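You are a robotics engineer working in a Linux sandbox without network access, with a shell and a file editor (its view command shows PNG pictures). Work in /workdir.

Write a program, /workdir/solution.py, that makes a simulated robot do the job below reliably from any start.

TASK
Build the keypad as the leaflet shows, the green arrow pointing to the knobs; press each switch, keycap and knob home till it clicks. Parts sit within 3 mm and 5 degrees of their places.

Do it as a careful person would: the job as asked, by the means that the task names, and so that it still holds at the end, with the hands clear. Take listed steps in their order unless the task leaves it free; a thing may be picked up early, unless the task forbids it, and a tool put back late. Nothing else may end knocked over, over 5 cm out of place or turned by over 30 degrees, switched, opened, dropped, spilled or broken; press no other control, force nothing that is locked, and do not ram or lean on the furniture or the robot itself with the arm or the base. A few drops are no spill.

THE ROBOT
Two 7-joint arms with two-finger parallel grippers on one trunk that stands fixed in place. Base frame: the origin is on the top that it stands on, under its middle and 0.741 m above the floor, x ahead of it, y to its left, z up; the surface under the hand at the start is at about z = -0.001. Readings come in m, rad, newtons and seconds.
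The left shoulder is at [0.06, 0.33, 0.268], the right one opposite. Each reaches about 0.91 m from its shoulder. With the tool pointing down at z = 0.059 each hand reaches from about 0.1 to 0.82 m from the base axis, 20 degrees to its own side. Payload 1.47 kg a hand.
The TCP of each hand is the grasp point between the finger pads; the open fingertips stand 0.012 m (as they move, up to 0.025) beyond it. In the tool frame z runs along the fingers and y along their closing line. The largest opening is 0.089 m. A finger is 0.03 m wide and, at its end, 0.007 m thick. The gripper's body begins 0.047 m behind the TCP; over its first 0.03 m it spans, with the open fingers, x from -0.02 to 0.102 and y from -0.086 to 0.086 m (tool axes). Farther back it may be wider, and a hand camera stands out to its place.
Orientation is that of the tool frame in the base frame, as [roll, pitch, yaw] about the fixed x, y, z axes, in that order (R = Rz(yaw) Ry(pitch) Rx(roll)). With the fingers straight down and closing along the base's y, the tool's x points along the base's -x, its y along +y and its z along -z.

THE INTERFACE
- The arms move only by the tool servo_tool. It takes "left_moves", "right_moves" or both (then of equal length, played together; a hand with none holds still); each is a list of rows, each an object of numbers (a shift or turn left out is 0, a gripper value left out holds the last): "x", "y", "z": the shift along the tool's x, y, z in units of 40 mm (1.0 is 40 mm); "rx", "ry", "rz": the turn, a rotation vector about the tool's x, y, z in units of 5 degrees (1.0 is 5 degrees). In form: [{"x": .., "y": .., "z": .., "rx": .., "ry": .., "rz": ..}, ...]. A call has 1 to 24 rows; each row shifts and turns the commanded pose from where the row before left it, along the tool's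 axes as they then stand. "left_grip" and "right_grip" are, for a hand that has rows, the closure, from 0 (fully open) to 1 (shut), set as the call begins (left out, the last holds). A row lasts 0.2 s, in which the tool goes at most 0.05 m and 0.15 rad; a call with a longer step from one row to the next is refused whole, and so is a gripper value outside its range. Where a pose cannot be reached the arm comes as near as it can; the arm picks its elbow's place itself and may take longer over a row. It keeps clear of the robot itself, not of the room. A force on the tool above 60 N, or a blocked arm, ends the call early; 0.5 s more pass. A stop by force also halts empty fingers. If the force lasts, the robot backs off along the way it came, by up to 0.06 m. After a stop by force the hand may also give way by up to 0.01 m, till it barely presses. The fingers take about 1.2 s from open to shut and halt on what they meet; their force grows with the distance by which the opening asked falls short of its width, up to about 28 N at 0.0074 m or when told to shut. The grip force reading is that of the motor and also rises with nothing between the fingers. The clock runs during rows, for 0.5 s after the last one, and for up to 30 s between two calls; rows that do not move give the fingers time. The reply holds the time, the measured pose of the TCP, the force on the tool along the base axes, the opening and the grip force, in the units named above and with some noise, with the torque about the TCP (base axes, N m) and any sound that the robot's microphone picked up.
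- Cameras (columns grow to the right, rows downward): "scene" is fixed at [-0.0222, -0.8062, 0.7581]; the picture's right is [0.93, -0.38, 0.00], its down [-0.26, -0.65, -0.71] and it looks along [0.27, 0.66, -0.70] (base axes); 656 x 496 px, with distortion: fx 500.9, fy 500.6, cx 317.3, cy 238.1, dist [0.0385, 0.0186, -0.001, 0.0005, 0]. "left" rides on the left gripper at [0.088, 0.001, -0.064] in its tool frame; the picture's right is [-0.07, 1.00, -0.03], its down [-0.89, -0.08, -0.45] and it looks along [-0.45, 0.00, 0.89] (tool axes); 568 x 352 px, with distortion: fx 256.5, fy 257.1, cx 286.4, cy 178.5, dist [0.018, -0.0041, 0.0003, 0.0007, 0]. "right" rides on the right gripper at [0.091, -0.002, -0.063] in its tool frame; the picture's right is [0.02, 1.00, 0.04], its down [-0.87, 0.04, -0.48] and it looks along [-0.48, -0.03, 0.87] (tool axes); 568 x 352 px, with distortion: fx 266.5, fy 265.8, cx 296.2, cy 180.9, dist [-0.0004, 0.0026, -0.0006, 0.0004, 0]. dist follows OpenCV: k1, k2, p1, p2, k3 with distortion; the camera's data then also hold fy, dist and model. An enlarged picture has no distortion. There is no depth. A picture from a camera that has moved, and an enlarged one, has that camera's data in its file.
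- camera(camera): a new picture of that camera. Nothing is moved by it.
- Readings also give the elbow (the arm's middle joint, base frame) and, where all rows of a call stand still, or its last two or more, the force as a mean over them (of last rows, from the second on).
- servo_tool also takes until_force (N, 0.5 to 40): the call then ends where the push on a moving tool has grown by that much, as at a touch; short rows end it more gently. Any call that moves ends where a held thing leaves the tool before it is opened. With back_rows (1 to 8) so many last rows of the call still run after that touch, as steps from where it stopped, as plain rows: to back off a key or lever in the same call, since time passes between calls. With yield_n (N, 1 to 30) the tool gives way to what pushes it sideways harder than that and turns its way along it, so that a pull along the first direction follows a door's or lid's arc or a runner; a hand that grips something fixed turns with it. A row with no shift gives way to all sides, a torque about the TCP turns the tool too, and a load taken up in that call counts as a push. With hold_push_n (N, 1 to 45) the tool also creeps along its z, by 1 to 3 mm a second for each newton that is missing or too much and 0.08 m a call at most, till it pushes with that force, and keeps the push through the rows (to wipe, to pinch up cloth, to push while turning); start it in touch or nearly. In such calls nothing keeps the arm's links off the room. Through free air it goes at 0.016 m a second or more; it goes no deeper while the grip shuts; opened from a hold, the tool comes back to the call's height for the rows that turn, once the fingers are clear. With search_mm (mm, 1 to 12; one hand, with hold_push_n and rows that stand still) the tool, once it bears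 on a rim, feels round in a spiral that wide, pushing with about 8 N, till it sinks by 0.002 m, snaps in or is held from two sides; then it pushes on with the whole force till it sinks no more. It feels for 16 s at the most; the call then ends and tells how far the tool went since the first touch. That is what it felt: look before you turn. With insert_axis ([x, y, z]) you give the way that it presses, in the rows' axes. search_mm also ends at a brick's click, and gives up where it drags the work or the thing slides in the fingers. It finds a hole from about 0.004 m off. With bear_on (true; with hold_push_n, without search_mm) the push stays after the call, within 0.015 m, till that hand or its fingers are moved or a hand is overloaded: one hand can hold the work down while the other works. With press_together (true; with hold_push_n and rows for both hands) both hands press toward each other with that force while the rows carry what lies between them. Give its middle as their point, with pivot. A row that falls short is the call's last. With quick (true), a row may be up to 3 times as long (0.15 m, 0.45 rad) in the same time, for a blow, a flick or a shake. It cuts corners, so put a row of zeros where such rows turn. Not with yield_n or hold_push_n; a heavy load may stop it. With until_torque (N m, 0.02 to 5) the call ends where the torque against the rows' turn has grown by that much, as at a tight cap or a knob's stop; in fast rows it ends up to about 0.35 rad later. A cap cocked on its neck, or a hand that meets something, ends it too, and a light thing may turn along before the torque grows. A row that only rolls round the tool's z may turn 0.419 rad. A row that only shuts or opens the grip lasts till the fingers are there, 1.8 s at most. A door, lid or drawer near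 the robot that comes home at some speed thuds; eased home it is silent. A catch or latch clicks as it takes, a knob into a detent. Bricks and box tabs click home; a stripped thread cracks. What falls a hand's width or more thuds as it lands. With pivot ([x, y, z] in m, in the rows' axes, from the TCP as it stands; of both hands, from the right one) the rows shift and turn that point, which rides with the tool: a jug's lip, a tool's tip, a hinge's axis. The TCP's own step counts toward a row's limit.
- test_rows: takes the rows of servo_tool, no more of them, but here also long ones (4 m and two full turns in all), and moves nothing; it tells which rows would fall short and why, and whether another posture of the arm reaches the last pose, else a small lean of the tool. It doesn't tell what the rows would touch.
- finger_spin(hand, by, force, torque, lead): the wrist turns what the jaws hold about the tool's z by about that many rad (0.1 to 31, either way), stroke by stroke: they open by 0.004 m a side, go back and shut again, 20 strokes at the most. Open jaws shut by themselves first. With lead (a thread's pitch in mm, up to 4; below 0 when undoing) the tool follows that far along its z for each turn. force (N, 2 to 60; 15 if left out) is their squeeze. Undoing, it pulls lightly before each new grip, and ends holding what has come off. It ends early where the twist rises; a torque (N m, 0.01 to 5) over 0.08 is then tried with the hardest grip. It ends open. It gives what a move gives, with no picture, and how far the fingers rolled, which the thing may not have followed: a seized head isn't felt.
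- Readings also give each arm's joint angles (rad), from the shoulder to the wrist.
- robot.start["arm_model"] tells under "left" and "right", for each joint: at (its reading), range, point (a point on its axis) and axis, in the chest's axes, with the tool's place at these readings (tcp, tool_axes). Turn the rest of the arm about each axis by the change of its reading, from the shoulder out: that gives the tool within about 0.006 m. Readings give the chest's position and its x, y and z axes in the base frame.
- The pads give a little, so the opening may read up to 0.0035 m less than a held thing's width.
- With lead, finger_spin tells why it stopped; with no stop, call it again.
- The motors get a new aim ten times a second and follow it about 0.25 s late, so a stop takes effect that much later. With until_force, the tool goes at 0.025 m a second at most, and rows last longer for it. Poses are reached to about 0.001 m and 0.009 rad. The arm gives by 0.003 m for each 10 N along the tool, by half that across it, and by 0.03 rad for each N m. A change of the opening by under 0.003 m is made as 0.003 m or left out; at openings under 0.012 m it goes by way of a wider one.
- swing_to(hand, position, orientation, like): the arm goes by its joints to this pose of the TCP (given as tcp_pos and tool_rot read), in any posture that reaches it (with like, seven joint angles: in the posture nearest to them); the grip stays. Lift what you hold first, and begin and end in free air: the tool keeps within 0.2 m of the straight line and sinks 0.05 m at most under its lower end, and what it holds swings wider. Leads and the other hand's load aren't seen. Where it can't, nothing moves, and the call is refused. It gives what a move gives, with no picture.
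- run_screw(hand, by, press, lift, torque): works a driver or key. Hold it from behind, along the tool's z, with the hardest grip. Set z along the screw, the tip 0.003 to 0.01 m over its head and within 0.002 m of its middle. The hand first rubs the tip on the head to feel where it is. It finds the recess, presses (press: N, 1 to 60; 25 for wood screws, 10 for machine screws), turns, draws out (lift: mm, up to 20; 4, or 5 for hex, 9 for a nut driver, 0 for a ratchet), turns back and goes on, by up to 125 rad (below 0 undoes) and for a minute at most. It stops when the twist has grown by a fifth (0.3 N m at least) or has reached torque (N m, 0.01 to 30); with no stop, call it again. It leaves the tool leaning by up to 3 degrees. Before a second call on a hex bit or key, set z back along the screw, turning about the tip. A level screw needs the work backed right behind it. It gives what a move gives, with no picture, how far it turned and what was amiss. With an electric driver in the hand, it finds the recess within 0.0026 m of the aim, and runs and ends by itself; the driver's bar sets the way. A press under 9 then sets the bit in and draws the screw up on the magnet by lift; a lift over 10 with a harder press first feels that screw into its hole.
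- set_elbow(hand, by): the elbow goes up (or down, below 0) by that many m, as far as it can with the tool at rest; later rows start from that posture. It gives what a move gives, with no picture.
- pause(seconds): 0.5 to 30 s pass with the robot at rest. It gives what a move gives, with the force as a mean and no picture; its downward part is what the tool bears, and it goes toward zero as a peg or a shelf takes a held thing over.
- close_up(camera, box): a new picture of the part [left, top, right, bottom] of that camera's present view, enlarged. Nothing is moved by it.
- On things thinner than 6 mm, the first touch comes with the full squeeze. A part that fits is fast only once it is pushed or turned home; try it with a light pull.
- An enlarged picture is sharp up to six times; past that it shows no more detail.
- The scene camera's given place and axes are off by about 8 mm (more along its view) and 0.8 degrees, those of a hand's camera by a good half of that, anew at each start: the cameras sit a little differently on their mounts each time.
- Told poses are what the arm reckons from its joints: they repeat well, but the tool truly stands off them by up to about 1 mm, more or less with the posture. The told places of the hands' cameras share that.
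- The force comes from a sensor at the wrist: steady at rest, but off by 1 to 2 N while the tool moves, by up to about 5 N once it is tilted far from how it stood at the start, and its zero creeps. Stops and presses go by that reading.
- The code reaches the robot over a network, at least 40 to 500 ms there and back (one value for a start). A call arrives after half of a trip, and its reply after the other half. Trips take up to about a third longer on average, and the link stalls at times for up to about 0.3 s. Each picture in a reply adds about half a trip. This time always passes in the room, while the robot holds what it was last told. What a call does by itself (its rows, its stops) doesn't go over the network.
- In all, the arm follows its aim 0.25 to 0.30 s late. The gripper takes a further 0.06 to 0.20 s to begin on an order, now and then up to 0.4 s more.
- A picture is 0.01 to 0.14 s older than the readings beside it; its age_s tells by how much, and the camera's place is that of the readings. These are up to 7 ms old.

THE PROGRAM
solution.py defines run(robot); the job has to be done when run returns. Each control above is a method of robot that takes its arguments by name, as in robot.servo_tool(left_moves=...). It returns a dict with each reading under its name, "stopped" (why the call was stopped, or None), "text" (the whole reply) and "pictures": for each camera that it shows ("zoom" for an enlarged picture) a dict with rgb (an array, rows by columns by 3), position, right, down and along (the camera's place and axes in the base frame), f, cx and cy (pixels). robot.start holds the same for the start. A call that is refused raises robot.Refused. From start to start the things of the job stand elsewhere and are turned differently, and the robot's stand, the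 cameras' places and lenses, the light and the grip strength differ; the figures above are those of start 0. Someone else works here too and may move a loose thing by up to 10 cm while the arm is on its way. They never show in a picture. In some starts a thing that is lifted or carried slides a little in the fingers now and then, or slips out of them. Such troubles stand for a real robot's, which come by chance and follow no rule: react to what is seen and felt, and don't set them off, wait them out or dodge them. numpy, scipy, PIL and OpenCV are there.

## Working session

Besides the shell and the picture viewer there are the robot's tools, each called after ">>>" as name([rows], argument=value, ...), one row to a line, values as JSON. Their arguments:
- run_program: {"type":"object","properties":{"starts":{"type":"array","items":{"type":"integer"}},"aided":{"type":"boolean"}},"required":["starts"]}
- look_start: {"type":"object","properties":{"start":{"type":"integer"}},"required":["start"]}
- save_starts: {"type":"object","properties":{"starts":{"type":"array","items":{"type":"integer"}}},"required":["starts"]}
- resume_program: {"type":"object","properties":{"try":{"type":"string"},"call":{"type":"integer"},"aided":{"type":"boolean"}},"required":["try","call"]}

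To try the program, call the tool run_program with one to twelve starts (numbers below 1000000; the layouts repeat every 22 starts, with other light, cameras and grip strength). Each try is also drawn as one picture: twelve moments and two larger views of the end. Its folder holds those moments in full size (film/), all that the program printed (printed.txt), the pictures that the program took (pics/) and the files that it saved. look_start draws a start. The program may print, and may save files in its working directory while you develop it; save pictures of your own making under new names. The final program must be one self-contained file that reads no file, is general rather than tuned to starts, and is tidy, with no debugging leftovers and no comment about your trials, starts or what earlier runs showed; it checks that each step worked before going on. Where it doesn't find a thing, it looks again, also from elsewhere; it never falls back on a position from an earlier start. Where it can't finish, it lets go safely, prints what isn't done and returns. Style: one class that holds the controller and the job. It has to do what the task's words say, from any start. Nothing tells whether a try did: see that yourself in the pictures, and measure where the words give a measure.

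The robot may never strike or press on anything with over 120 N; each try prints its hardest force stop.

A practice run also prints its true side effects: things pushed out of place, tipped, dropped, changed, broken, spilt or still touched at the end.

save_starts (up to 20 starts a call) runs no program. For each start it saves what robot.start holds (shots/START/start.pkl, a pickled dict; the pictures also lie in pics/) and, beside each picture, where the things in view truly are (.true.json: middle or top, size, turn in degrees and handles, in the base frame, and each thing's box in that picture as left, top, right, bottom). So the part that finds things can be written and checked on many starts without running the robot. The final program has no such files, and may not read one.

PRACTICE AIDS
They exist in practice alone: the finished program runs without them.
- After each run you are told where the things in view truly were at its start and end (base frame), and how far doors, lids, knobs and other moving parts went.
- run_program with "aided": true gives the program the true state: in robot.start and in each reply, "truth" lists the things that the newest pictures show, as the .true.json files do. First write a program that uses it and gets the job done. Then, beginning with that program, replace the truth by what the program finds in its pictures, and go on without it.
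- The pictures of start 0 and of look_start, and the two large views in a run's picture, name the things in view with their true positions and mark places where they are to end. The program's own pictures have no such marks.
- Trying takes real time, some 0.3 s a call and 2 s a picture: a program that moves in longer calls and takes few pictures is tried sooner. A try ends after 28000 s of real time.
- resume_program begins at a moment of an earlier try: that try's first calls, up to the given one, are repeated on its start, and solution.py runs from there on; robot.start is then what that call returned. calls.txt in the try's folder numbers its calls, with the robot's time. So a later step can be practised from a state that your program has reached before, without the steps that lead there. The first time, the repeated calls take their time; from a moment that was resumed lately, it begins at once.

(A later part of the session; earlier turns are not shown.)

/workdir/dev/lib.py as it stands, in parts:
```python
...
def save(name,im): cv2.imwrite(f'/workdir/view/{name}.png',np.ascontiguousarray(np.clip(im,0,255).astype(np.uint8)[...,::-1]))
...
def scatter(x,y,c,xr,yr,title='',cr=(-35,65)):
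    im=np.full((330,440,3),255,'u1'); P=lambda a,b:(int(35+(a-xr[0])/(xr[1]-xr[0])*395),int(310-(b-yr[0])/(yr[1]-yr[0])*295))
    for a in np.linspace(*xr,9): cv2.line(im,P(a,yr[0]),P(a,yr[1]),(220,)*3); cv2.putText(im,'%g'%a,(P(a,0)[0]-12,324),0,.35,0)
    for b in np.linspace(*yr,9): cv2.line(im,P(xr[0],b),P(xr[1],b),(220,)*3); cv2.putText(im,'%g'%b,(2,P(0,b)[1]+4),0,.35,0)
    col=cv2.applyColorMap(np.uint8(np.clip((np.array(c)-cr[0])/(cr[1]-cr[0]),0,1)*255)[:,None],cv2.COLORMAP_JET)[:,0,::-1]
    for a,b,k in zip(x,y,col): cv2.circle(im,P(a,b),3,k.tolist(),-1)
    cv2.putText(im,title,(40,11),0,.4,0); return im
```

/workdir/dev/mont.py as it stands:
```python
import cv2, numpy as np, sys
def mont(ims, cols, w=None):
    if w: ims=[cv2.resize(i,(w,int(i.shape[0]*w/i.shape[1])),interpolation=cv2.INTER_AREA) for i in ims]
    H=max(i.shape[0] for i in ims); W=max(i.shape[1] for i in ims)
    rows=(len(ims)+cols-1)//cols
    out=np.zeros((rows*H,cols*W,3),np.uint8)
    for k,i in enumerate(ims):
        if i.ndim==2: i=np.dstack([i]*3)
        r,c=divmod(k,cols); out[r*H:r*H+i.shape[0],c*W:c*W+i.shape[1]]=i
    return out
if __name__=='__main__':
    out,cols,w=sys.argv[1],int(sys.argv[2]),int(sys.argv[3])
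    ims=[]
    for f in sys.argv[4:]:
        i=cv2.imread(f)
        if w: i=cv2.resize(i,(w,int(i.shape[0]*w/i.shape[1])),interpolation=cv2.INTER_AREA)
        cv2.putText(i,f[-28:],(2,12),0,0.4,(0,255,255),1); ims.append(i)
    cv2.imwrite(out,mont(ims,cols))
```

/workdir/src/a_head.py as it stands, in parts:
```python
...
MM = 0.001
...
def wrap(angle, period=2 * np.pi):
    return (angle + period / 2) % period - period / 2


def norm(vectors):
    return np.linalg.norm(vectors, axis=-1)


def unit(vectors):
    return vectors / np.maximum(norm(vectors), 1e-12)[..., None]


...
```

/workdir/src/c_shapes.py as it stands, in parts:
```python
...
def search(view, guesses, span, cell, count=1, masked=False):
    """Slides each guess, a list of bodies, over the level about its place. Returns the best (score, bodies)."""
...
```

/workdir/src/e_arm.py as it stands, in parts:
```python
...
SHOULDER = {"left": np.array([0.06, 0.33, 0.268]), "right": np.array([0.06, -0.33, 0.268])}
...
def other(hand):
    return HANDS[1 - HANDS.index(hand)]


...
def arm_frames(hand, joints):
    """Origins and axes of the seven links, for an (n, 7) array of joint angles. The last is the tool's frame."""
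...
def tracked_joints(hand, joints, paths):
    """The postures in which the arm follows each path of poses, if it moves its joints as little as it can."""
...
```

```bash
cd /workdir && cat > dev/t_coll2.py <<'E'
__name__='x'; exec(open('dev/t_coll.py').read())
B=[]; cnt=Counter()
for d in D:
    if d['why'] in('body','arm'): B.append(dict(h=d['h'],q=d['q'][d['h']],qo=d['q'][other(d['h'])],pose=d['pose'],why=d['why'],opening=.024,real=1,none=1))
for f in sorted(glob.glob('runs/022*/coll.pkl')):
    g=open(f,'rb')
    while True:
        try: d=pickle.load(g)
        except EOFError: break
        m=re.search(r'\(row (\d+): (.*?); short by ([\d.]+) m',d['text'])
        if not m: cnt['free']+=1; continue
        k=int(m[1])-d['n0']-1; why='body' if 'body' in m[2] else 'arm' if 'other arm' in m[2] else 'lim'
        first=int(re.search(r'row (\d+)',d['text'])[1])
        if k<0 or why=='lim' or first!=int(m[1]): cnt['early' if k<0 else why]+=1; continue
        u=unit((d['P']-d['S'][-1])[:3]); p=d['S'][k]+np.r_[u*float(m[3]),0,0]
        q=tracked_joints(d['h'],d['Q'],np.linspace(d['P'],p,5)[None])[0,-1]
        B.append(dict(h=d['h'],q=q,qo=d['qo'],pose=p,why=why,opening=d['opening'],real=0,mode=d['mode'],short=float(m[3]),step=norm(d['S'][0]-d['P']))); cnt[d['mode'],why]+=1
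pickle.dump(B,open('dev/bound.pkl','wb')); print(cnt, Counter(round(b['short']/b['step'],1) for b in B if not b['real']))
ims=[]
for op in (.024,0,.06):
    R=[]
    for d in B:
        if d['why']=='body' and not d['real'] and d['mode']!='pole' and d['opening']==op and d['pose'][2]<.015:
            p=d['pose']; v=(SHOULDER[d['h'] if d['mode']=='own' else other(d['h'])]-p[:3])[:2]
            R.append((np.degrees(wrap(np.arctan2(v[1],v[0])-p[3])),norm(v)*1000,np.degrees(p[4]),np.degrees(np.arctan2(-v[1],-v[0]))))
    X=np.array(R); ims.append([scatter(X[:,k],X[:,1],X[:,2],(-180,180),(60,140),str(op)) for k in (0,3)])
save('a',mont([i[k] for k in (0,1) for i in ims],3))
E
python dev/t_coll2.py
```

```text
Counter({(np.str_('pole'), 'body'): 1302, 'early': 1177, (np.str_('other'), 'body'): 751, (np.str_('own'), 'body'): 368, (np.str_('other'), 'arm'): 123, 'lim': 10, 'free': 7}) Counter({np.float64(1.1): 383, np.float64(0.8): 352, np.float64(0.9): 313, np.float64(0.6): 302, np.float64(1.2): 242, np.float64(0.5): 233, np.float64(1.4): 224, np.float64(1.0): 193, np.float64(0.7): 157, np.float64(1.3): 95, np.float64(1.5): 34, np.float64(0.4): 16})
```

View /workdir/view/a.png

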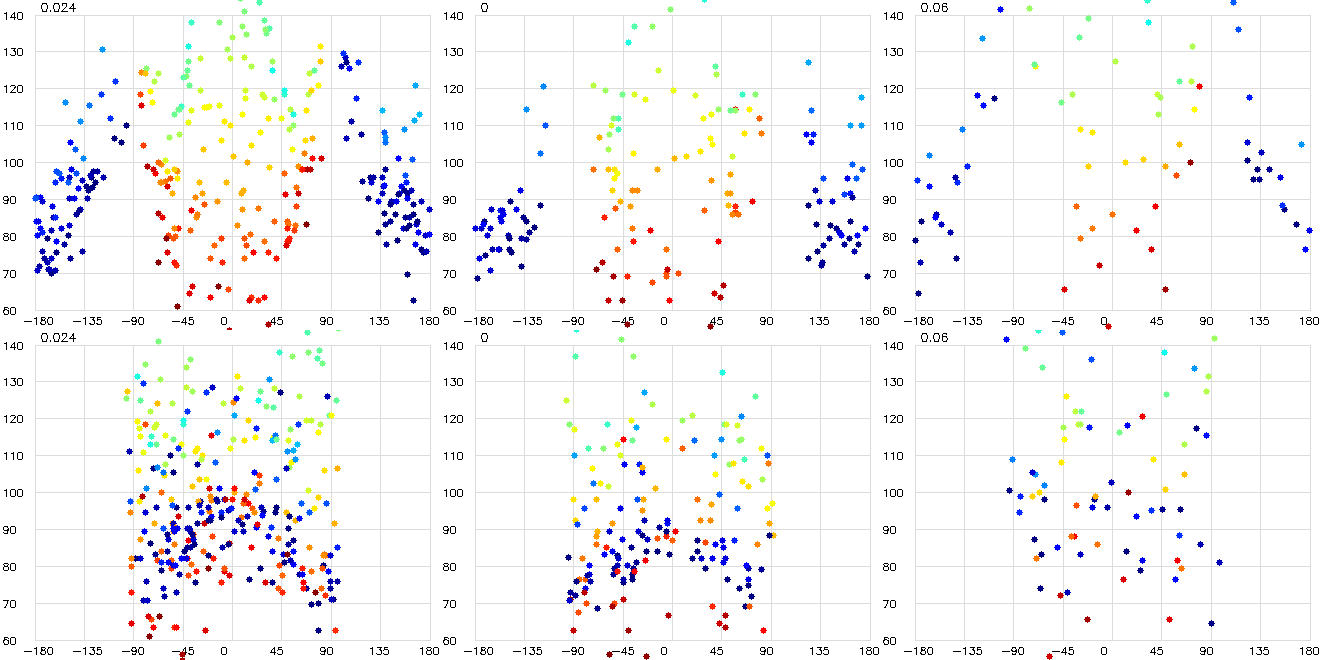

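```bash
cd /workdir && cat > dev/t_fit.py <<'E'
exec(open('dev/lib.py').read())
B=pickle.load(open('dev/bound.pkl','rb')); rng=np.random.default_rng(0)
B=[b for b in B if b.get('mode')!='pole' or rng.random()<.35]
def frames(key,oth):
    O=[];A=[]
    for b in B:
        o,a=arm_frames(other(b['h']) if oth else b['h'],b[key]); O.append(np.array(o)[:,0]); A.append(np.array(a)[:,0])
    return np.array(O),np.array(A)
F=frames('q',0); Fo=frames('qo',1); left=np.array([b['h']=='left' for b in B]); op=np.array([b['opening'] for b in B]); isarm=np.array([b['why']=='arm' for b in B])
def segd(p,q,r,s):
    d1=q-p; d2=s-r; w=p-r; a=(d1*d1).sum(-1)+1e-12; e=(d2*d2).sum(-1)+1e-12; f=(d2*w).sum(-1); c=(d1*w).sum(-1); b=(d1*d2).sum(-1)
    u=np.clip((b*f-c*e)/(a*e-b*b+1e-14),0,1); t=np.clip((b*u+f)/e,0,1); u=np.clip((b*t-c)/a,0,1)
    return norm(w+d1*u[...,None]-d2*t[...,None])
CAP={'fin':(6,[0,10,5,0,15,-40,20]),'palm':(6,[0,20,-75,0,-20,-75,38]),'neck':(6,[0,0,-90,0,0,-150,42]),'cam':(6,[40,0,-100,93,0,-72,22]),
 'l6':(5,[-76,0,0,-76,0,60,48]),'l6b':(5,[0,0,0,-76,0,0,55]),'l5':(4,[0,0,-150,0,0,0,55]),'l4':(3,[0,-55,0,-78,0,130,58]),'l3':(2,[0,0,190,52,0,293,58]),'l2':(1,[0,65,0,0,0,160,60]),'l1':(0,[0,0,-80,0,0,0,60]),
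 'base':(-1,[0,0,50,10,0,110,75]),'trunk':(-2,[0,0,0,0,0,250,25])}
N=list(CAP); x0=np.array([CAP[n][1] for n in N],float)
MIR=int(sys.argv[1]) if len(sys.argv)>1 else 1
def segs(x,F,left,opn):
    out=[];R=[];nm=[]
    for n,v in zip(N,x*MM):
        l=CAP[n][0]
        if l<0: continue
        for side in ((1,-1) if n=='fin' else (1,)):
            P=np.tile(v[:6].reshape(2,3),(len(left),1,1))
            if n=='fin': P[:,:,1]=side*(P[:,:,1]+opn[:,None]/2)
            if l<6 and MIR: P[left,:,1]*=-1
            out.append(F[0][:,l,None]+P@F[1][:,l].transpose(0,2,1)); R.append(v[6]); nm.append(n)
    return np.stack(out,1),np.array(R),nm
def gaps(x,detail=False):
    S,R,nm=segs(x,F,left,op); So,_,_=segs(x,Fo,~left,op); v=x*MM; G=[];L=[];K=[]
    def add(S,R,nm,a,b,r,name,arm):
        g=segd(S[:,:,0],S[:,:,1],a[:,None],b[:,None])-R-r; G.append(g); L.extend(n+'-'+name for n in nm); K.extend([arm]*len(nm))
    for own in (1,0):
        sg=np.where(left==bool(own),1,-1); c=np.c_[np.full(len(B),.06),.33*sg,0*sg]; m=np.c_[1+0*sg,-sg if MIR else 1+0*sg,1+0*sg]; k=8 if own else 10
        add(S[:,:k],R[:k],nm[:k],c+v[-2,:3]*m,c+v[-2,3:6]*m,v[-2,6],'base',0)
    add(S[:,:10],R[:10],nm[:10],v[-1,None,:3],v[-1,None,3:6],v[-1,6],'trunk',0)
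    for k in (-1,-2): add(S[:,:8],R[:8],nm[:8],S[:,k,0],S[:,k,1],R[k],'own'+nm[k],0)
    for k in range(len(nm)): add(S[:,:10],R[:10],nm[:10],So[:,k,0],So[:,k,1],R[k],nm[k],1)
    G=np.hstack(G); K=np.array(K,bool); same=K==isarm[:,None]; A=np.where(same,G,9)
    if detail: return A.min(1),[L[k] for k in A.argmin(1)]
    return np.r_[A.min(1),np.minimum(np.where(same,9,G).min(1),0)]
if __name__=='__main__':
    x=x0.ravel()
    for fs in (4,1.2):
        x=least_squares(lambda x:np.r_[gaps(x.reshape(-1,7))/.002,(x-x0.ravel())/15],x,loss='soft_l1',f_scale=fs,diff_step=None,max_nfev=25).x
    x=x.reshape(-1,7); np.save('dev/caps%d.npy'%MIR,x)
    for n,v in zip(N,x): print(n,v.round().astype(int),end='; ')
    g,L=gaps(x,1); print('\nmedian',np.median(abs(g))*1000,'p90',np.percentile(abs(g),90)*1000,'arm',np.median(abs(g[isarm]))*1000); L=np.array(L)
    print(' | '.join('%s n%d %.1f'%(l,c,np.sqrt(np.mean(g[L==l]**2))*1000) for l,c in Counter(L).most_common(22)))
E
export OMP_NUM_THREADS=1; (python dev/t_fit.py 1 > /tmp/f1 &  python dev/t_fit.py 0 > /tmp/f0; wait); cat /tmp/f1 /tmp/f0
```

```text
fin [ -2  -1  17   0  32 -52  18]; palm [  3  28 -59   4 -25 -55  30]; neck [ -18   -1  -97  -19    2 -113   39]; cam [  41    7 -100   92    0  -84   17]; l6 [-71   2   0 -70   1  77  44]; l6b [  6  24  24 -99   4  43  21]; l5 [  31  -82 -232    2   38    0   12]; l4 [ 27 -52  51 -81  53  76  22]; l3 [-47 -24 -97  67  30 304  41]; l2 [ -3  82  -7 -21 -45 305  53]; l1 [  9   0 -72 -23   0 -11  62]; base [ 17   0  61  -2  -3 169  68]; trunk [ 24   1  29 -68  -2 269  28]; 
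median 1.9876714707030025 p90 6.2946723218446134 arm 1.8075338853775076
fin-base n936 4.1 | fin-trunk n337 5.0 | cam-base n260 3.3 | cam-l1 n104 5.1 | palm-base n78 4.1 | cam-trunk n77 7.2 | palm-trunk n73 5.0 | neck-base n56 6.3 | neck-trunk n55 3.9 | l6-l2 n45 3.2 | neck-l1 n30 3.0 | cam-ownl1 n28 1.7 | cam-l2 n26 3.4 | neck-l2 n25 2.9 | l6b-trunk n22 6.1 | l6-trunk n19 6.4 | l6b-l2 n19 6.9 | l5-ownl2 n13 8.1 | l5-trunk n13 14.9 | l6-fin n5 3.0 | l6-l3 n3 7.3 | cam-l3 n3 2.5
fin [ -2  -1  17   0  34 -57  17]; palm [  3  24 -60   3 -20 -54  32]; neck [  -7   -1 -104    3    1 -102   50]; cam [ 37   1 -89  91  -1 -83  14]; l6 [-66 -12  -9 -79  -3  49  38]; l6b [ -7  13  17 -47  14 -14  38]; l5 [  37  -25 -208  -23    5   -2   24]; l4 [-38 -23   7 -31   8 129  31]; l3 [-12  -1   6 -12  46 261  98]; l2 [ -3  92  -9 -45  16 239  48]; l1 [   6  -29 -110   19    0  -72   55]; base [ 18   0  61  -1  -1 168  68]; trunk [ 21   2  31 -91  -6 300  32]; 
median 2.1324853912538555 p90 7.23715853758054 arm 3.0937202460839046
fin-base n920 3.8 | fin-trunk n356 4.9 | cam-base n246 3.4 | palm-base n80 3.9 | neck-trunk n74 5.2 | cam-trunk n71 7.9 | neck-l1 n65 16.2 | cam-l1 n65 7.6 | cam-l3 n64 10.7 | neck-base n63 6.1 | palm-trunk n61 4.3 | cam-ownl1 n38 4.4 | l6b-trunk n19 6.7 | l6-trunk n15 9.1 | l6-l2 n15 2.7 | neck-l2 n13 2.4 | l5-trunk n13 10.4 | neck-l3 n11 18.4 | l5-ownl2 n7 7.9 | cam-l2 n7 3.0 | l6-l3 n6 4.2 | fin-l1 n6 12.1
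```

```bash
cd /workdir && ls runs/021_start8/film | tr '\n' ' '; python dev/mont.py view/a.png 3 480 runs/021_start8/film/$(ls runs/021_start8/film | sed -n 4p) runs/021_start3/film/$(ls runs/021_start3/film | sed -n 4p) runs/021_start18/film/$(ls runs/021_start18/film | sed -n 4p) runs/020_start29/film/$(ls runs/020_start29/film | sed -n 4p) runs/020_start108/film/$(ls runs/020_start108/film | sed -n 4p) runs/020_start46/film/$(ls runs/020_start46/film | sed -n 4p)
```

```text
00_0s.png 01_36s.png 02_89s.png 03_134s.png 04_193s.png 05_267s.png 06_412s.png 07_565s.png 08_694s.png 09_811s.png 10_1002s.png 11_1152s.png 
```

View /workdir/view/a.png

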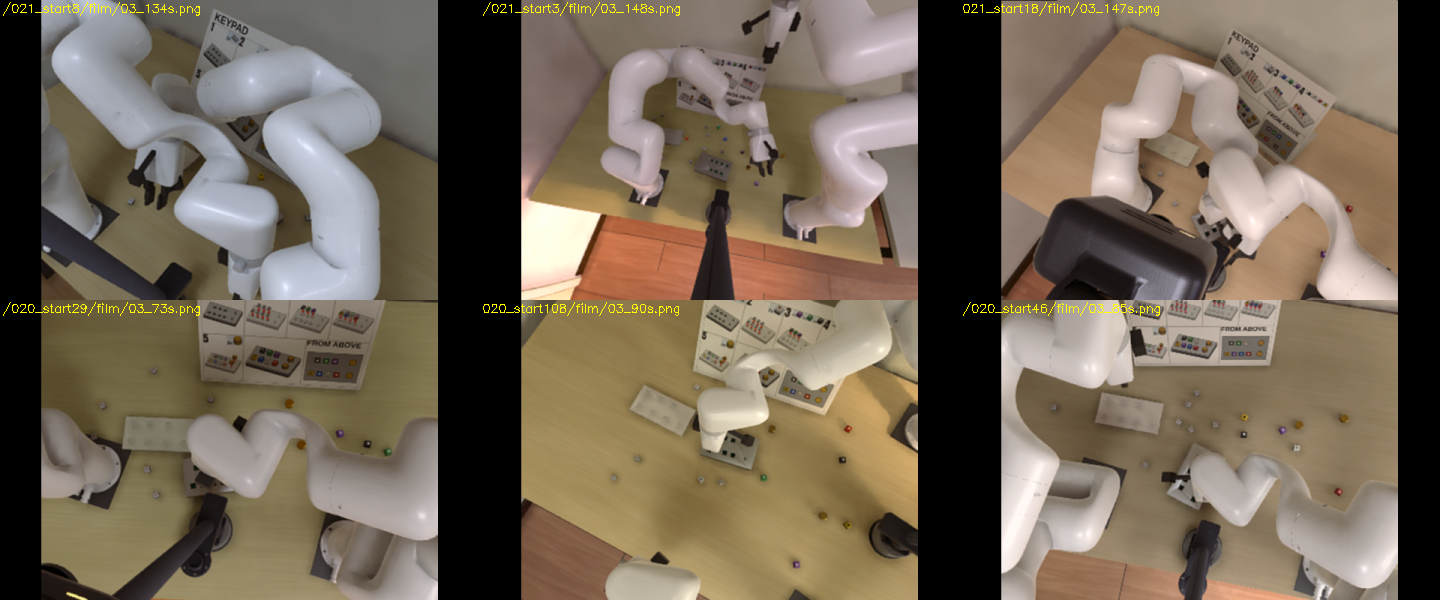

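```bash
cd /workdir && grep -B3 "find_part black" runs/020_start27/log.txt | grep "pic\|black" | awk '/pic/{n=$1} /black/{print n,$0}' | awk '$NF>0.64' | cut -c1-90 | head -20; sed -n 95,250p src/c_shapes.py
```

```text
80   # find_part black [172.4 -64.1 -8.1] yaw 3.0 like 0.83
80   # find_part black [165.7 -57.2 1.2] yaw -87.0 tip 101 like 0.76
80   # find_part black [169.1 -65.0 4.8] yaw 3.2 tip 180 like 0.89
276   # find_part black [310.3 -52.1 4.8] yaw 3.1 tip 180 like 0.83
315   # find_part black [298.9 -143.7 -8.1] yaw 2.7 like 0.68
315   # find_part black [300.6 -142.0 4.8] yaw 2.9 tip 180 like 0.86
338   # find_part black [312.6 -141.3 -8.1] yaw 3.0 like 0.81
338   # find_part black [308.6 -149.1 1.2] yaw 93.4 tip 101 like 0.92
338   # find_part black [310.9 -139.8 4.8] yaw 2.9 tip 180 like 0.84
350   # find_part black [309.0 -138.0 -8.1] yaw 2.9 like 0.83
350   # find_part black [315.8 -137.6 1.2] yaw -177.1 tip 101 like 0.90
350   # find_part black [307.3 -138.1 4.8] yaw 2.9 tip 180 like 0.88
366   # find_part black [309.1 -138.6 -8.1] yaw 2.9 like 0.78
366   # find_part black [307.5 -138.3 4.8] yaw 2.9 tip 180 like 0.92
377   # find_part black [309.1 -138.6 -8.1] yaw 3.0 like 0.79
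377   # find_part black [317.0 -138.2 1.2] yaw 173.3 tip 101 like 0.65
377   # find_part black [307.5 -138.4 4.8] yaw 2.9 tip 180 like 0.90
388   # find_part black [308.9 -138.8 -8.1] yaw 2.9 like 0.85
388   # find_part black [316.3 -138.3 1.2] yaw 173.6 tip 101 like 0.69
388   # find_part black [307.2 -138.5 4.8] yaw 2.9 tip 180 like 0.90
    covered = np.zeros(len(points), bool)
    for thing in things:
        start, ends = on_body(thing, eye), on_body(thing, points)
        for planes in (one.planes for one in thing.shape.solids):
            rate = (ends - start) @ planes[:, :3].T + 1e-12
            crossing = -(planes[:, :3] @ start + planes[:, 3] + 0.03 * MM) / rate
            enters = np.where(rate < 0, crossing, 0).max(1)
            covered |= enters < np.minimum(np.where(rate > 0, crossing, 1).min(1), 1)
    return covered


def edges_of(eye, things, spacing, blinds=()):
    """Points along the edges that show from the eye, with their directions and the index of their body."""
    segments, owners = [], []
    for index, thing in enumerate(things):
        loops = [in_room(thing, line) for line in thing.shape.lines]
        screen = Rotation.align_vectors([UP], [thing.place - eye])[0].as_matrix()
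        for corners in (in_room(thing, one.corners) for one in thing.shape.solids):
            seen = (corners - eye) @ screen.T
            flat = np.float32(seen[:, :2] / np.maximum(seen[:, 2:], 1e-3))
            loops.append(corners[cv2.convexHull(flat, returnPoints=False).ravel()])
        segments += [np.stack([loop, np.roll(loop, -1, 0) - loop], 1) for loop in loops]
        owners += [index] * sum(map(len, loops))
    starts, runs = np.vstack(segments).transpose(1, 0, 2)
    ends = np.cumsum(norm(runs))
    marks = np.arange(spacing / 2, ends[-1], spacing)
    which = np.searchsorted(ends, marks)
    along = unit(runs)[which]
    points = starts[which] + runs[which] + along * (marks - ends[which])[:, None]
    shown = ~hidden(eye, points, [*things, *blinds])
    return Item(points=points[shown], along=along[shown], owner=np.array(owners)[which][shown])


# ---------------------------------------------------------------- finding shapes in pictures

def tones(view):
    """The picture on a logarithmic scale, on which an edge is as strong in shadow as in light."""
    return np.log(view.rgb.astype(np.float32) + 12)


def plan_of(view, middle, half, cell):
    """The view's tones laid on the level plane through a point: rows run along y, columns along x."""
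    steps = np.arange(-round(half / cell), round(half / cell) + 1) * cell
    points = middle + lifted(np.stack(np.meshgrid(steps, steps), -1), 0)
    pixels = project(view, points)
    blur = 0.4 * cell * view.focal[0] / norm(middle - view.position)
    return sample(cv2.GaussianBlur(tones(view), (0, 0), max(blur, 0.5)), pixels), points, in_picture(view, pixels)


def covered_cells(view, points):
    """Which cells of a plan lie behind one of the view's blinds."""
    return np.uint8(hidden(view.position, points.reshape(-1, 3), view.blinds).reshape(points.shape[:2]))


def edge_field(plan):
    """How clearly an edge runs through each cell, as a vector at twice the angle of its normal."""
    gx, gy = (cv2.Scharr(plan, -1, *order, scale=1 / 16) for order in ((1, 0), (0, 1)))
    field = np.dstack([(gx * gx - gy * gy).sum(2), 2 * (gx * gy).sum(2)])
    return field / ((gx * gx + gy * gy).sum(2)[..., None] + 0.1 ** 2)


def search(view, guesses, span, cell, count=1, masked=False):
    """Slides each guess, a list of bodies, over the level about its place. Returns the best (score, bodies)."""
    middle = guesses[0][0].place
    eye = view.position
    stencils = []
    for things in guesses:
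        edges = edges_of(eye, things, 1.5 * cell)
        flat, ahead = ((eye + (points - eye) * (middle[2] - eye[2]) / (points[:, 2:] - eye[2]) - middle)[:, :2]
                       for points in (edges.points, edges.points + 0.1 * MM * edges.along))
        angle = 2 * np.arctan2(*(ahead - flat).T[::-1])
        stencils.append(((flat / cell).round().astype(int), -np.stack([np.cos(angle), np.sin(angle)], -1)))
    reach = max(abs(cells).max() for cells, _ in stencils)
    slide = round(span / cell)
    plan, points, shown = plan_of(view, middle, (slide + reach) * cell, cell)
    if masked:
        shown &= cv2.dilate(covered_cells(view, points), np.ones((3, 3))) == 0
    field = np.float32(edge_field(plan) * shown[..., None])
    scores = []
    for cells, directions in stencils:
        stencil = np.zeros((2 * reach + 1, 2 * reach + 1, 2), np.float32)
        np.add.at(stencil, (cells[:, 1] + reach, cells[:, 0] + reach), directions / len(cells))
        scores.append(cv2.matchTemplate(field, stencil, cv2.TM_CCORR))
    scores, found = np.array(scores), []
    for _ in range(count):
        k, row, column = np.unravel_index(scores.argmax(), scores.shape)
        shift = np.array([column - slide, row - slide, 0]) * cell
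        found.append((scores.max(), [moved(thing, shift) for thing in guesses[k]]))
        scores[:, max(row - 8, 0):row + 9, max(column - 8, 0):column + 9] = -1
    return found


def match_edges(view, things, window, spacing):
    """Finds each edge point's counterpart in the picture, no farther off than the window."""
    edges = edges_of(view.position, things, spacing, view.blinds)
    pixels = project(view, edges.points)
    inside = in_picture(view, pixels, 4)
    points, pixels = edges.points[inside], pixels[inside]
    along = unit(project(view, points + 0.1 * MM * edges.along[inside]) - pixels)
    across = along[:, ::-1] * (1, -1)
    density = view.focal[0] / norm(things[0].place - view.position)
    reach = max(window * density, 1.5)
    offsets = np.arange(-np.ceil(2 * reach) - 3, np.ceil(2 * reach) + 4) / 2
    gap = strength = np.zeros(0)
    if len(points):
        smooth = cv2.GaussianBlur(view.rgb, (0, 0), 0.7)
        lines = pixels[:, None] + offsets[:, None] * across[:, None]
        profile = np.mean([sample(smooth, lines + k * along[:, None]) for k in (-1.5, 0, 1.5)], axis=0)
        step = norm(profile[:, 4:] - profile[:, :-4])
        before, here, after = step[:, :-2], step[:, 1:-1], step[:, 2:]
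        contrast = (here >= before) * (here > after) * here / (norm(profile[:, 3:-3]) + 30)
        merit = contrast / (contrast + 0.1) * (1 - 0.5 * (offsets[3:-3] / reach) ** 2)
        best = np.arange(len(points)), merit.argmax(1)
        gap = offsets[3:-3][best[1]] + 0.25 * np.clip((after - before) / (2 * here - after - before + 1e-6), -1, 1)[best]
        strength = contrast[best] ** 2 / (contrast[best] ** 2 + 0.035 ** 2)
    return Item(view=view, points=points, owner=edges.owner[inside], across=across, density=density,
                found=pixels + gap[:, None] * across, gap=gap, strength=strength)


def misses(match, points, view=None):
    """By how many pixels these points miss the edges that were found for them."""
    return ((project(view or match.view, points) - match.found) * match.across).sum(-1)


def support(match):
    """For each edge point, how well the picture bears it out (0 to 1)."""
    return match.strength * (abs(match.gap) < max(0.3 * MM * match.density, 0.9))


LEVEL = np.eye(6)[[0, 1, 5]] * [[5 * MM], [5 * MM], [0.2]]


def refine(views, things, freedom=LEVEL, windows=(0.8, 0.5, 0.3), spacing=0.6 * MM):
    """Moves the bodies as one till their edges lie on those of the views. Returns them and the last matches.

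    Each row of the freedom is a likely motion: a shift and a rotation vector.
    """
    for window in windows:
        matches = [match_edges(view, things, window * MM, spacing) for view in views]
        about = things[0].place

        def errors(motion):
            return np.concatenate([misses(match, match.points + motion[:3] + np.cross(motion[3:], match.points - about))
                                   for match in matches])

        now = errors(np.zeros(6))
        slopes = np.stack([(errors(0.01 * motion) - now) / 0.01 for motion in freedom], -1)
        strength = np.concatenate([match.strength for match in matches])
        spread = np.concatenate([np.full(len(match.gap), max(0.3 * window * MM * match.density, 0.4)) for match in matches])
        amounts = np.zeros(len(freedom))
        for _ in range(8):
            weighted = slopes.T * strength / (spread ** 2 + (now + slopes @ amounts) ** 2) / 10
            amounts = np.linalg.solve(weighted @ slopes + np.eye(len(freedom)), -weighted @ now)
        motion = amounts @ freedom
        things = [moved(thing, motion[:3], Rotation.from_rotvec(motion[3:]).as_matrix(), about) for thing in things]
    return things, [match_edges(view, things, 0.5 * MM, spacing) for view in views]
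```

```bash
cd /workdir && cat > dev/t_fit2.py <<'E'
sys_argv=__import__('sys').argv[:1]; __name__='x'; exec(open('dev/t_fit.py').read())
LB={0:[(0,0,-70,60),(0,0,0,60)],1:[(0,65,0,58),(0,60,80,55)],2:[(0,0,130,60),(10,0,210,56),(52,0,293,58),(52,-65,293,55)],
 3:[(-60,-55,60,55),(-78,0,110,55),(-78,0,180,50),(-78,0,250,55)],5:[(0,30,0,55),(0,-30,0,55),(-76,0,0,50),(-76,0,60,42)],
 6:[(0,0,-130,42),(0,18,-85,38),(0,35,-55,22),(60,0,-90,20),(93,0,-76,20),(0,18,-25,18),(0,12,8,16)]}
keys=[(l,k) for l in LB for k in range(len(LB[l]))]; b0=np.array([LB[l][k] for l,k in keys],float)
p0=np.array([[17,0,61,0,0,169,68],[0,0,0,0,0,268,22],[0,0,0,0,0,1,50]],float); x0=np.r_[b0.ravel(),p0.ravel()]
def balls(b,F,left,opn):
    P=[];R=[];L=[]
    for (l,k),v in zip(keys,b):
        for s in ((1,-1) if l==6 and LB[l][k][1] else (1,)):
            p=np.tile(v[:3],(len(left),1))
            if l==6: p[:,1]=s*(p[:,1]+(k>4)*(opn-.022)/2)*bool(LB[l][k][1])
            else: p[left,1]*=-1
            P.append(F[0][:,l]+(F[1][:,l]@p[...,None])[...,0]); R.append(v[3]); L.append(l)
    return np.stack(P,1),np.array(R),np.array(L)
def post(P,a,b,r):
    a=a[:,None]; d=(b[:,None]-a); t=np.clip(((P-a)*d).sum(-1)/(d*d).sum(-1),0,1); return norm(P-a-d*t[...,None])-r
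def gaps(x,detail=0):
    b=x[:b0.size].reshape(-1,4)*MM; v=x[b0.size:].reshape(-1,7)*MM*(1,0,1,1,0,1,1); P,R,L=balls(b,F,left,op); Q,_,_=balls(b,Fo,~left,op); G=[]
    for y in (.33,-.33): c=np.array([[.06,y,0]]); G.append((post(P,c+v[0,:3],c+v[0,3:6],v[0,6])-R)[:,L>2].min(1))
    for w in v[1:]: G.append((post(P,w[None,:3],w[None,3:6],w[6])-R).min(1))
    G.append((norm(P[:,L>4,None]-P[:,None,:5])-R[L>4,None]-R[:5]).min((1,2)))
    body=np.min(G,0); arm=(norm(P[:,L>1,None]-Q[:,None])-R[L>1,None]-R).min((1,2))
    if detail: return np.where(isarm,arm,body),np.where(isarm,5,np.argmin(G,0))
    return np.r_[np.where(isarm,arm,body),np.minimum(np.where(isarm,body,arm),0)]
x=x0; sig=np.r_[np.repeat([2 if l==6 else 3 for l,k in keys],4),np.full(p0.size,10)]
for fs in (4,1.5): x=least_squares(lambda x:np.r_[gaps(x)/.003,np.sign(x-x0)*np.maximum(abs(x-x0)/sig,((x-x0)/sig)**2/2)],x,loss='soft_l1',f_scale=fs,max_nfev=25).x
for (l,k),v in zip(keys,x[:b0.size].reshape(-1,4)): print(l,v.round().astype(int),end='; ')
print(x[b0.size:].reshape(-1,7).round())
g,L=gaps(x,1)
for k in range(6): print(k,(L==k).sum(),np.percentile(g[L==k],[2,10,50,90,98]).round(4)*1000)
E
OMP_NUM_THREADS=1 python dev/t_fit2.py
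```

```text
0 [  2  -1 -76  68]; 0 [ 1 -7 -3 66]; 1 [-3 74 -3 57]; 1 [ 4 61 81 61]; 2 [  0  -1 124  66]; 2 [ 10   0 210  56]; 2 [ 54   2 292  60]; 2 [ 52 -65 293  55]; 3 [-61 -57  61  55]; 3 [-77   4 108  53]; 3 [-72   1 180  47]; 3 [-72  -6 244  48]; 5 [ 4 16  6 36]; 5 [-12 -37  -7  49]; 5 [-74   1   4  46]; 5 [-71   2  60  48]; 6 [  -8    0 -124   49]; 6 [ -7   8 -85  43]; 6 [  2  40 -55  23]; 6 [ 60   0 -90  16]; 6 [ 91   0 -84  17]; 6 [  1  22 -26  21]; 6 [-2 11 15 19]; [[ 18.   0.  60.  -5.  -0. 178.  67.]
 [ 32.   0.  28. -59.  -0. 274.  20.]
 [-21.  -0.  -3.  -1.  -0.  35.  51.]]
0 724 [-6.6 -3.5  0.   4.1  8.5]
1 589 [-6.6 -3.5 -0.   3.3  6.8]
2 352 [-13.   -6.4   0.2   5.2  10.2]
3 256 [-9.7 -5.7  0.   3.8  6.8]
4 56 [-30.5  -7.7  -0.2   3.1  18.7]
5 275 [-7.9 -4.3  0.3  7.1 12.8]
```

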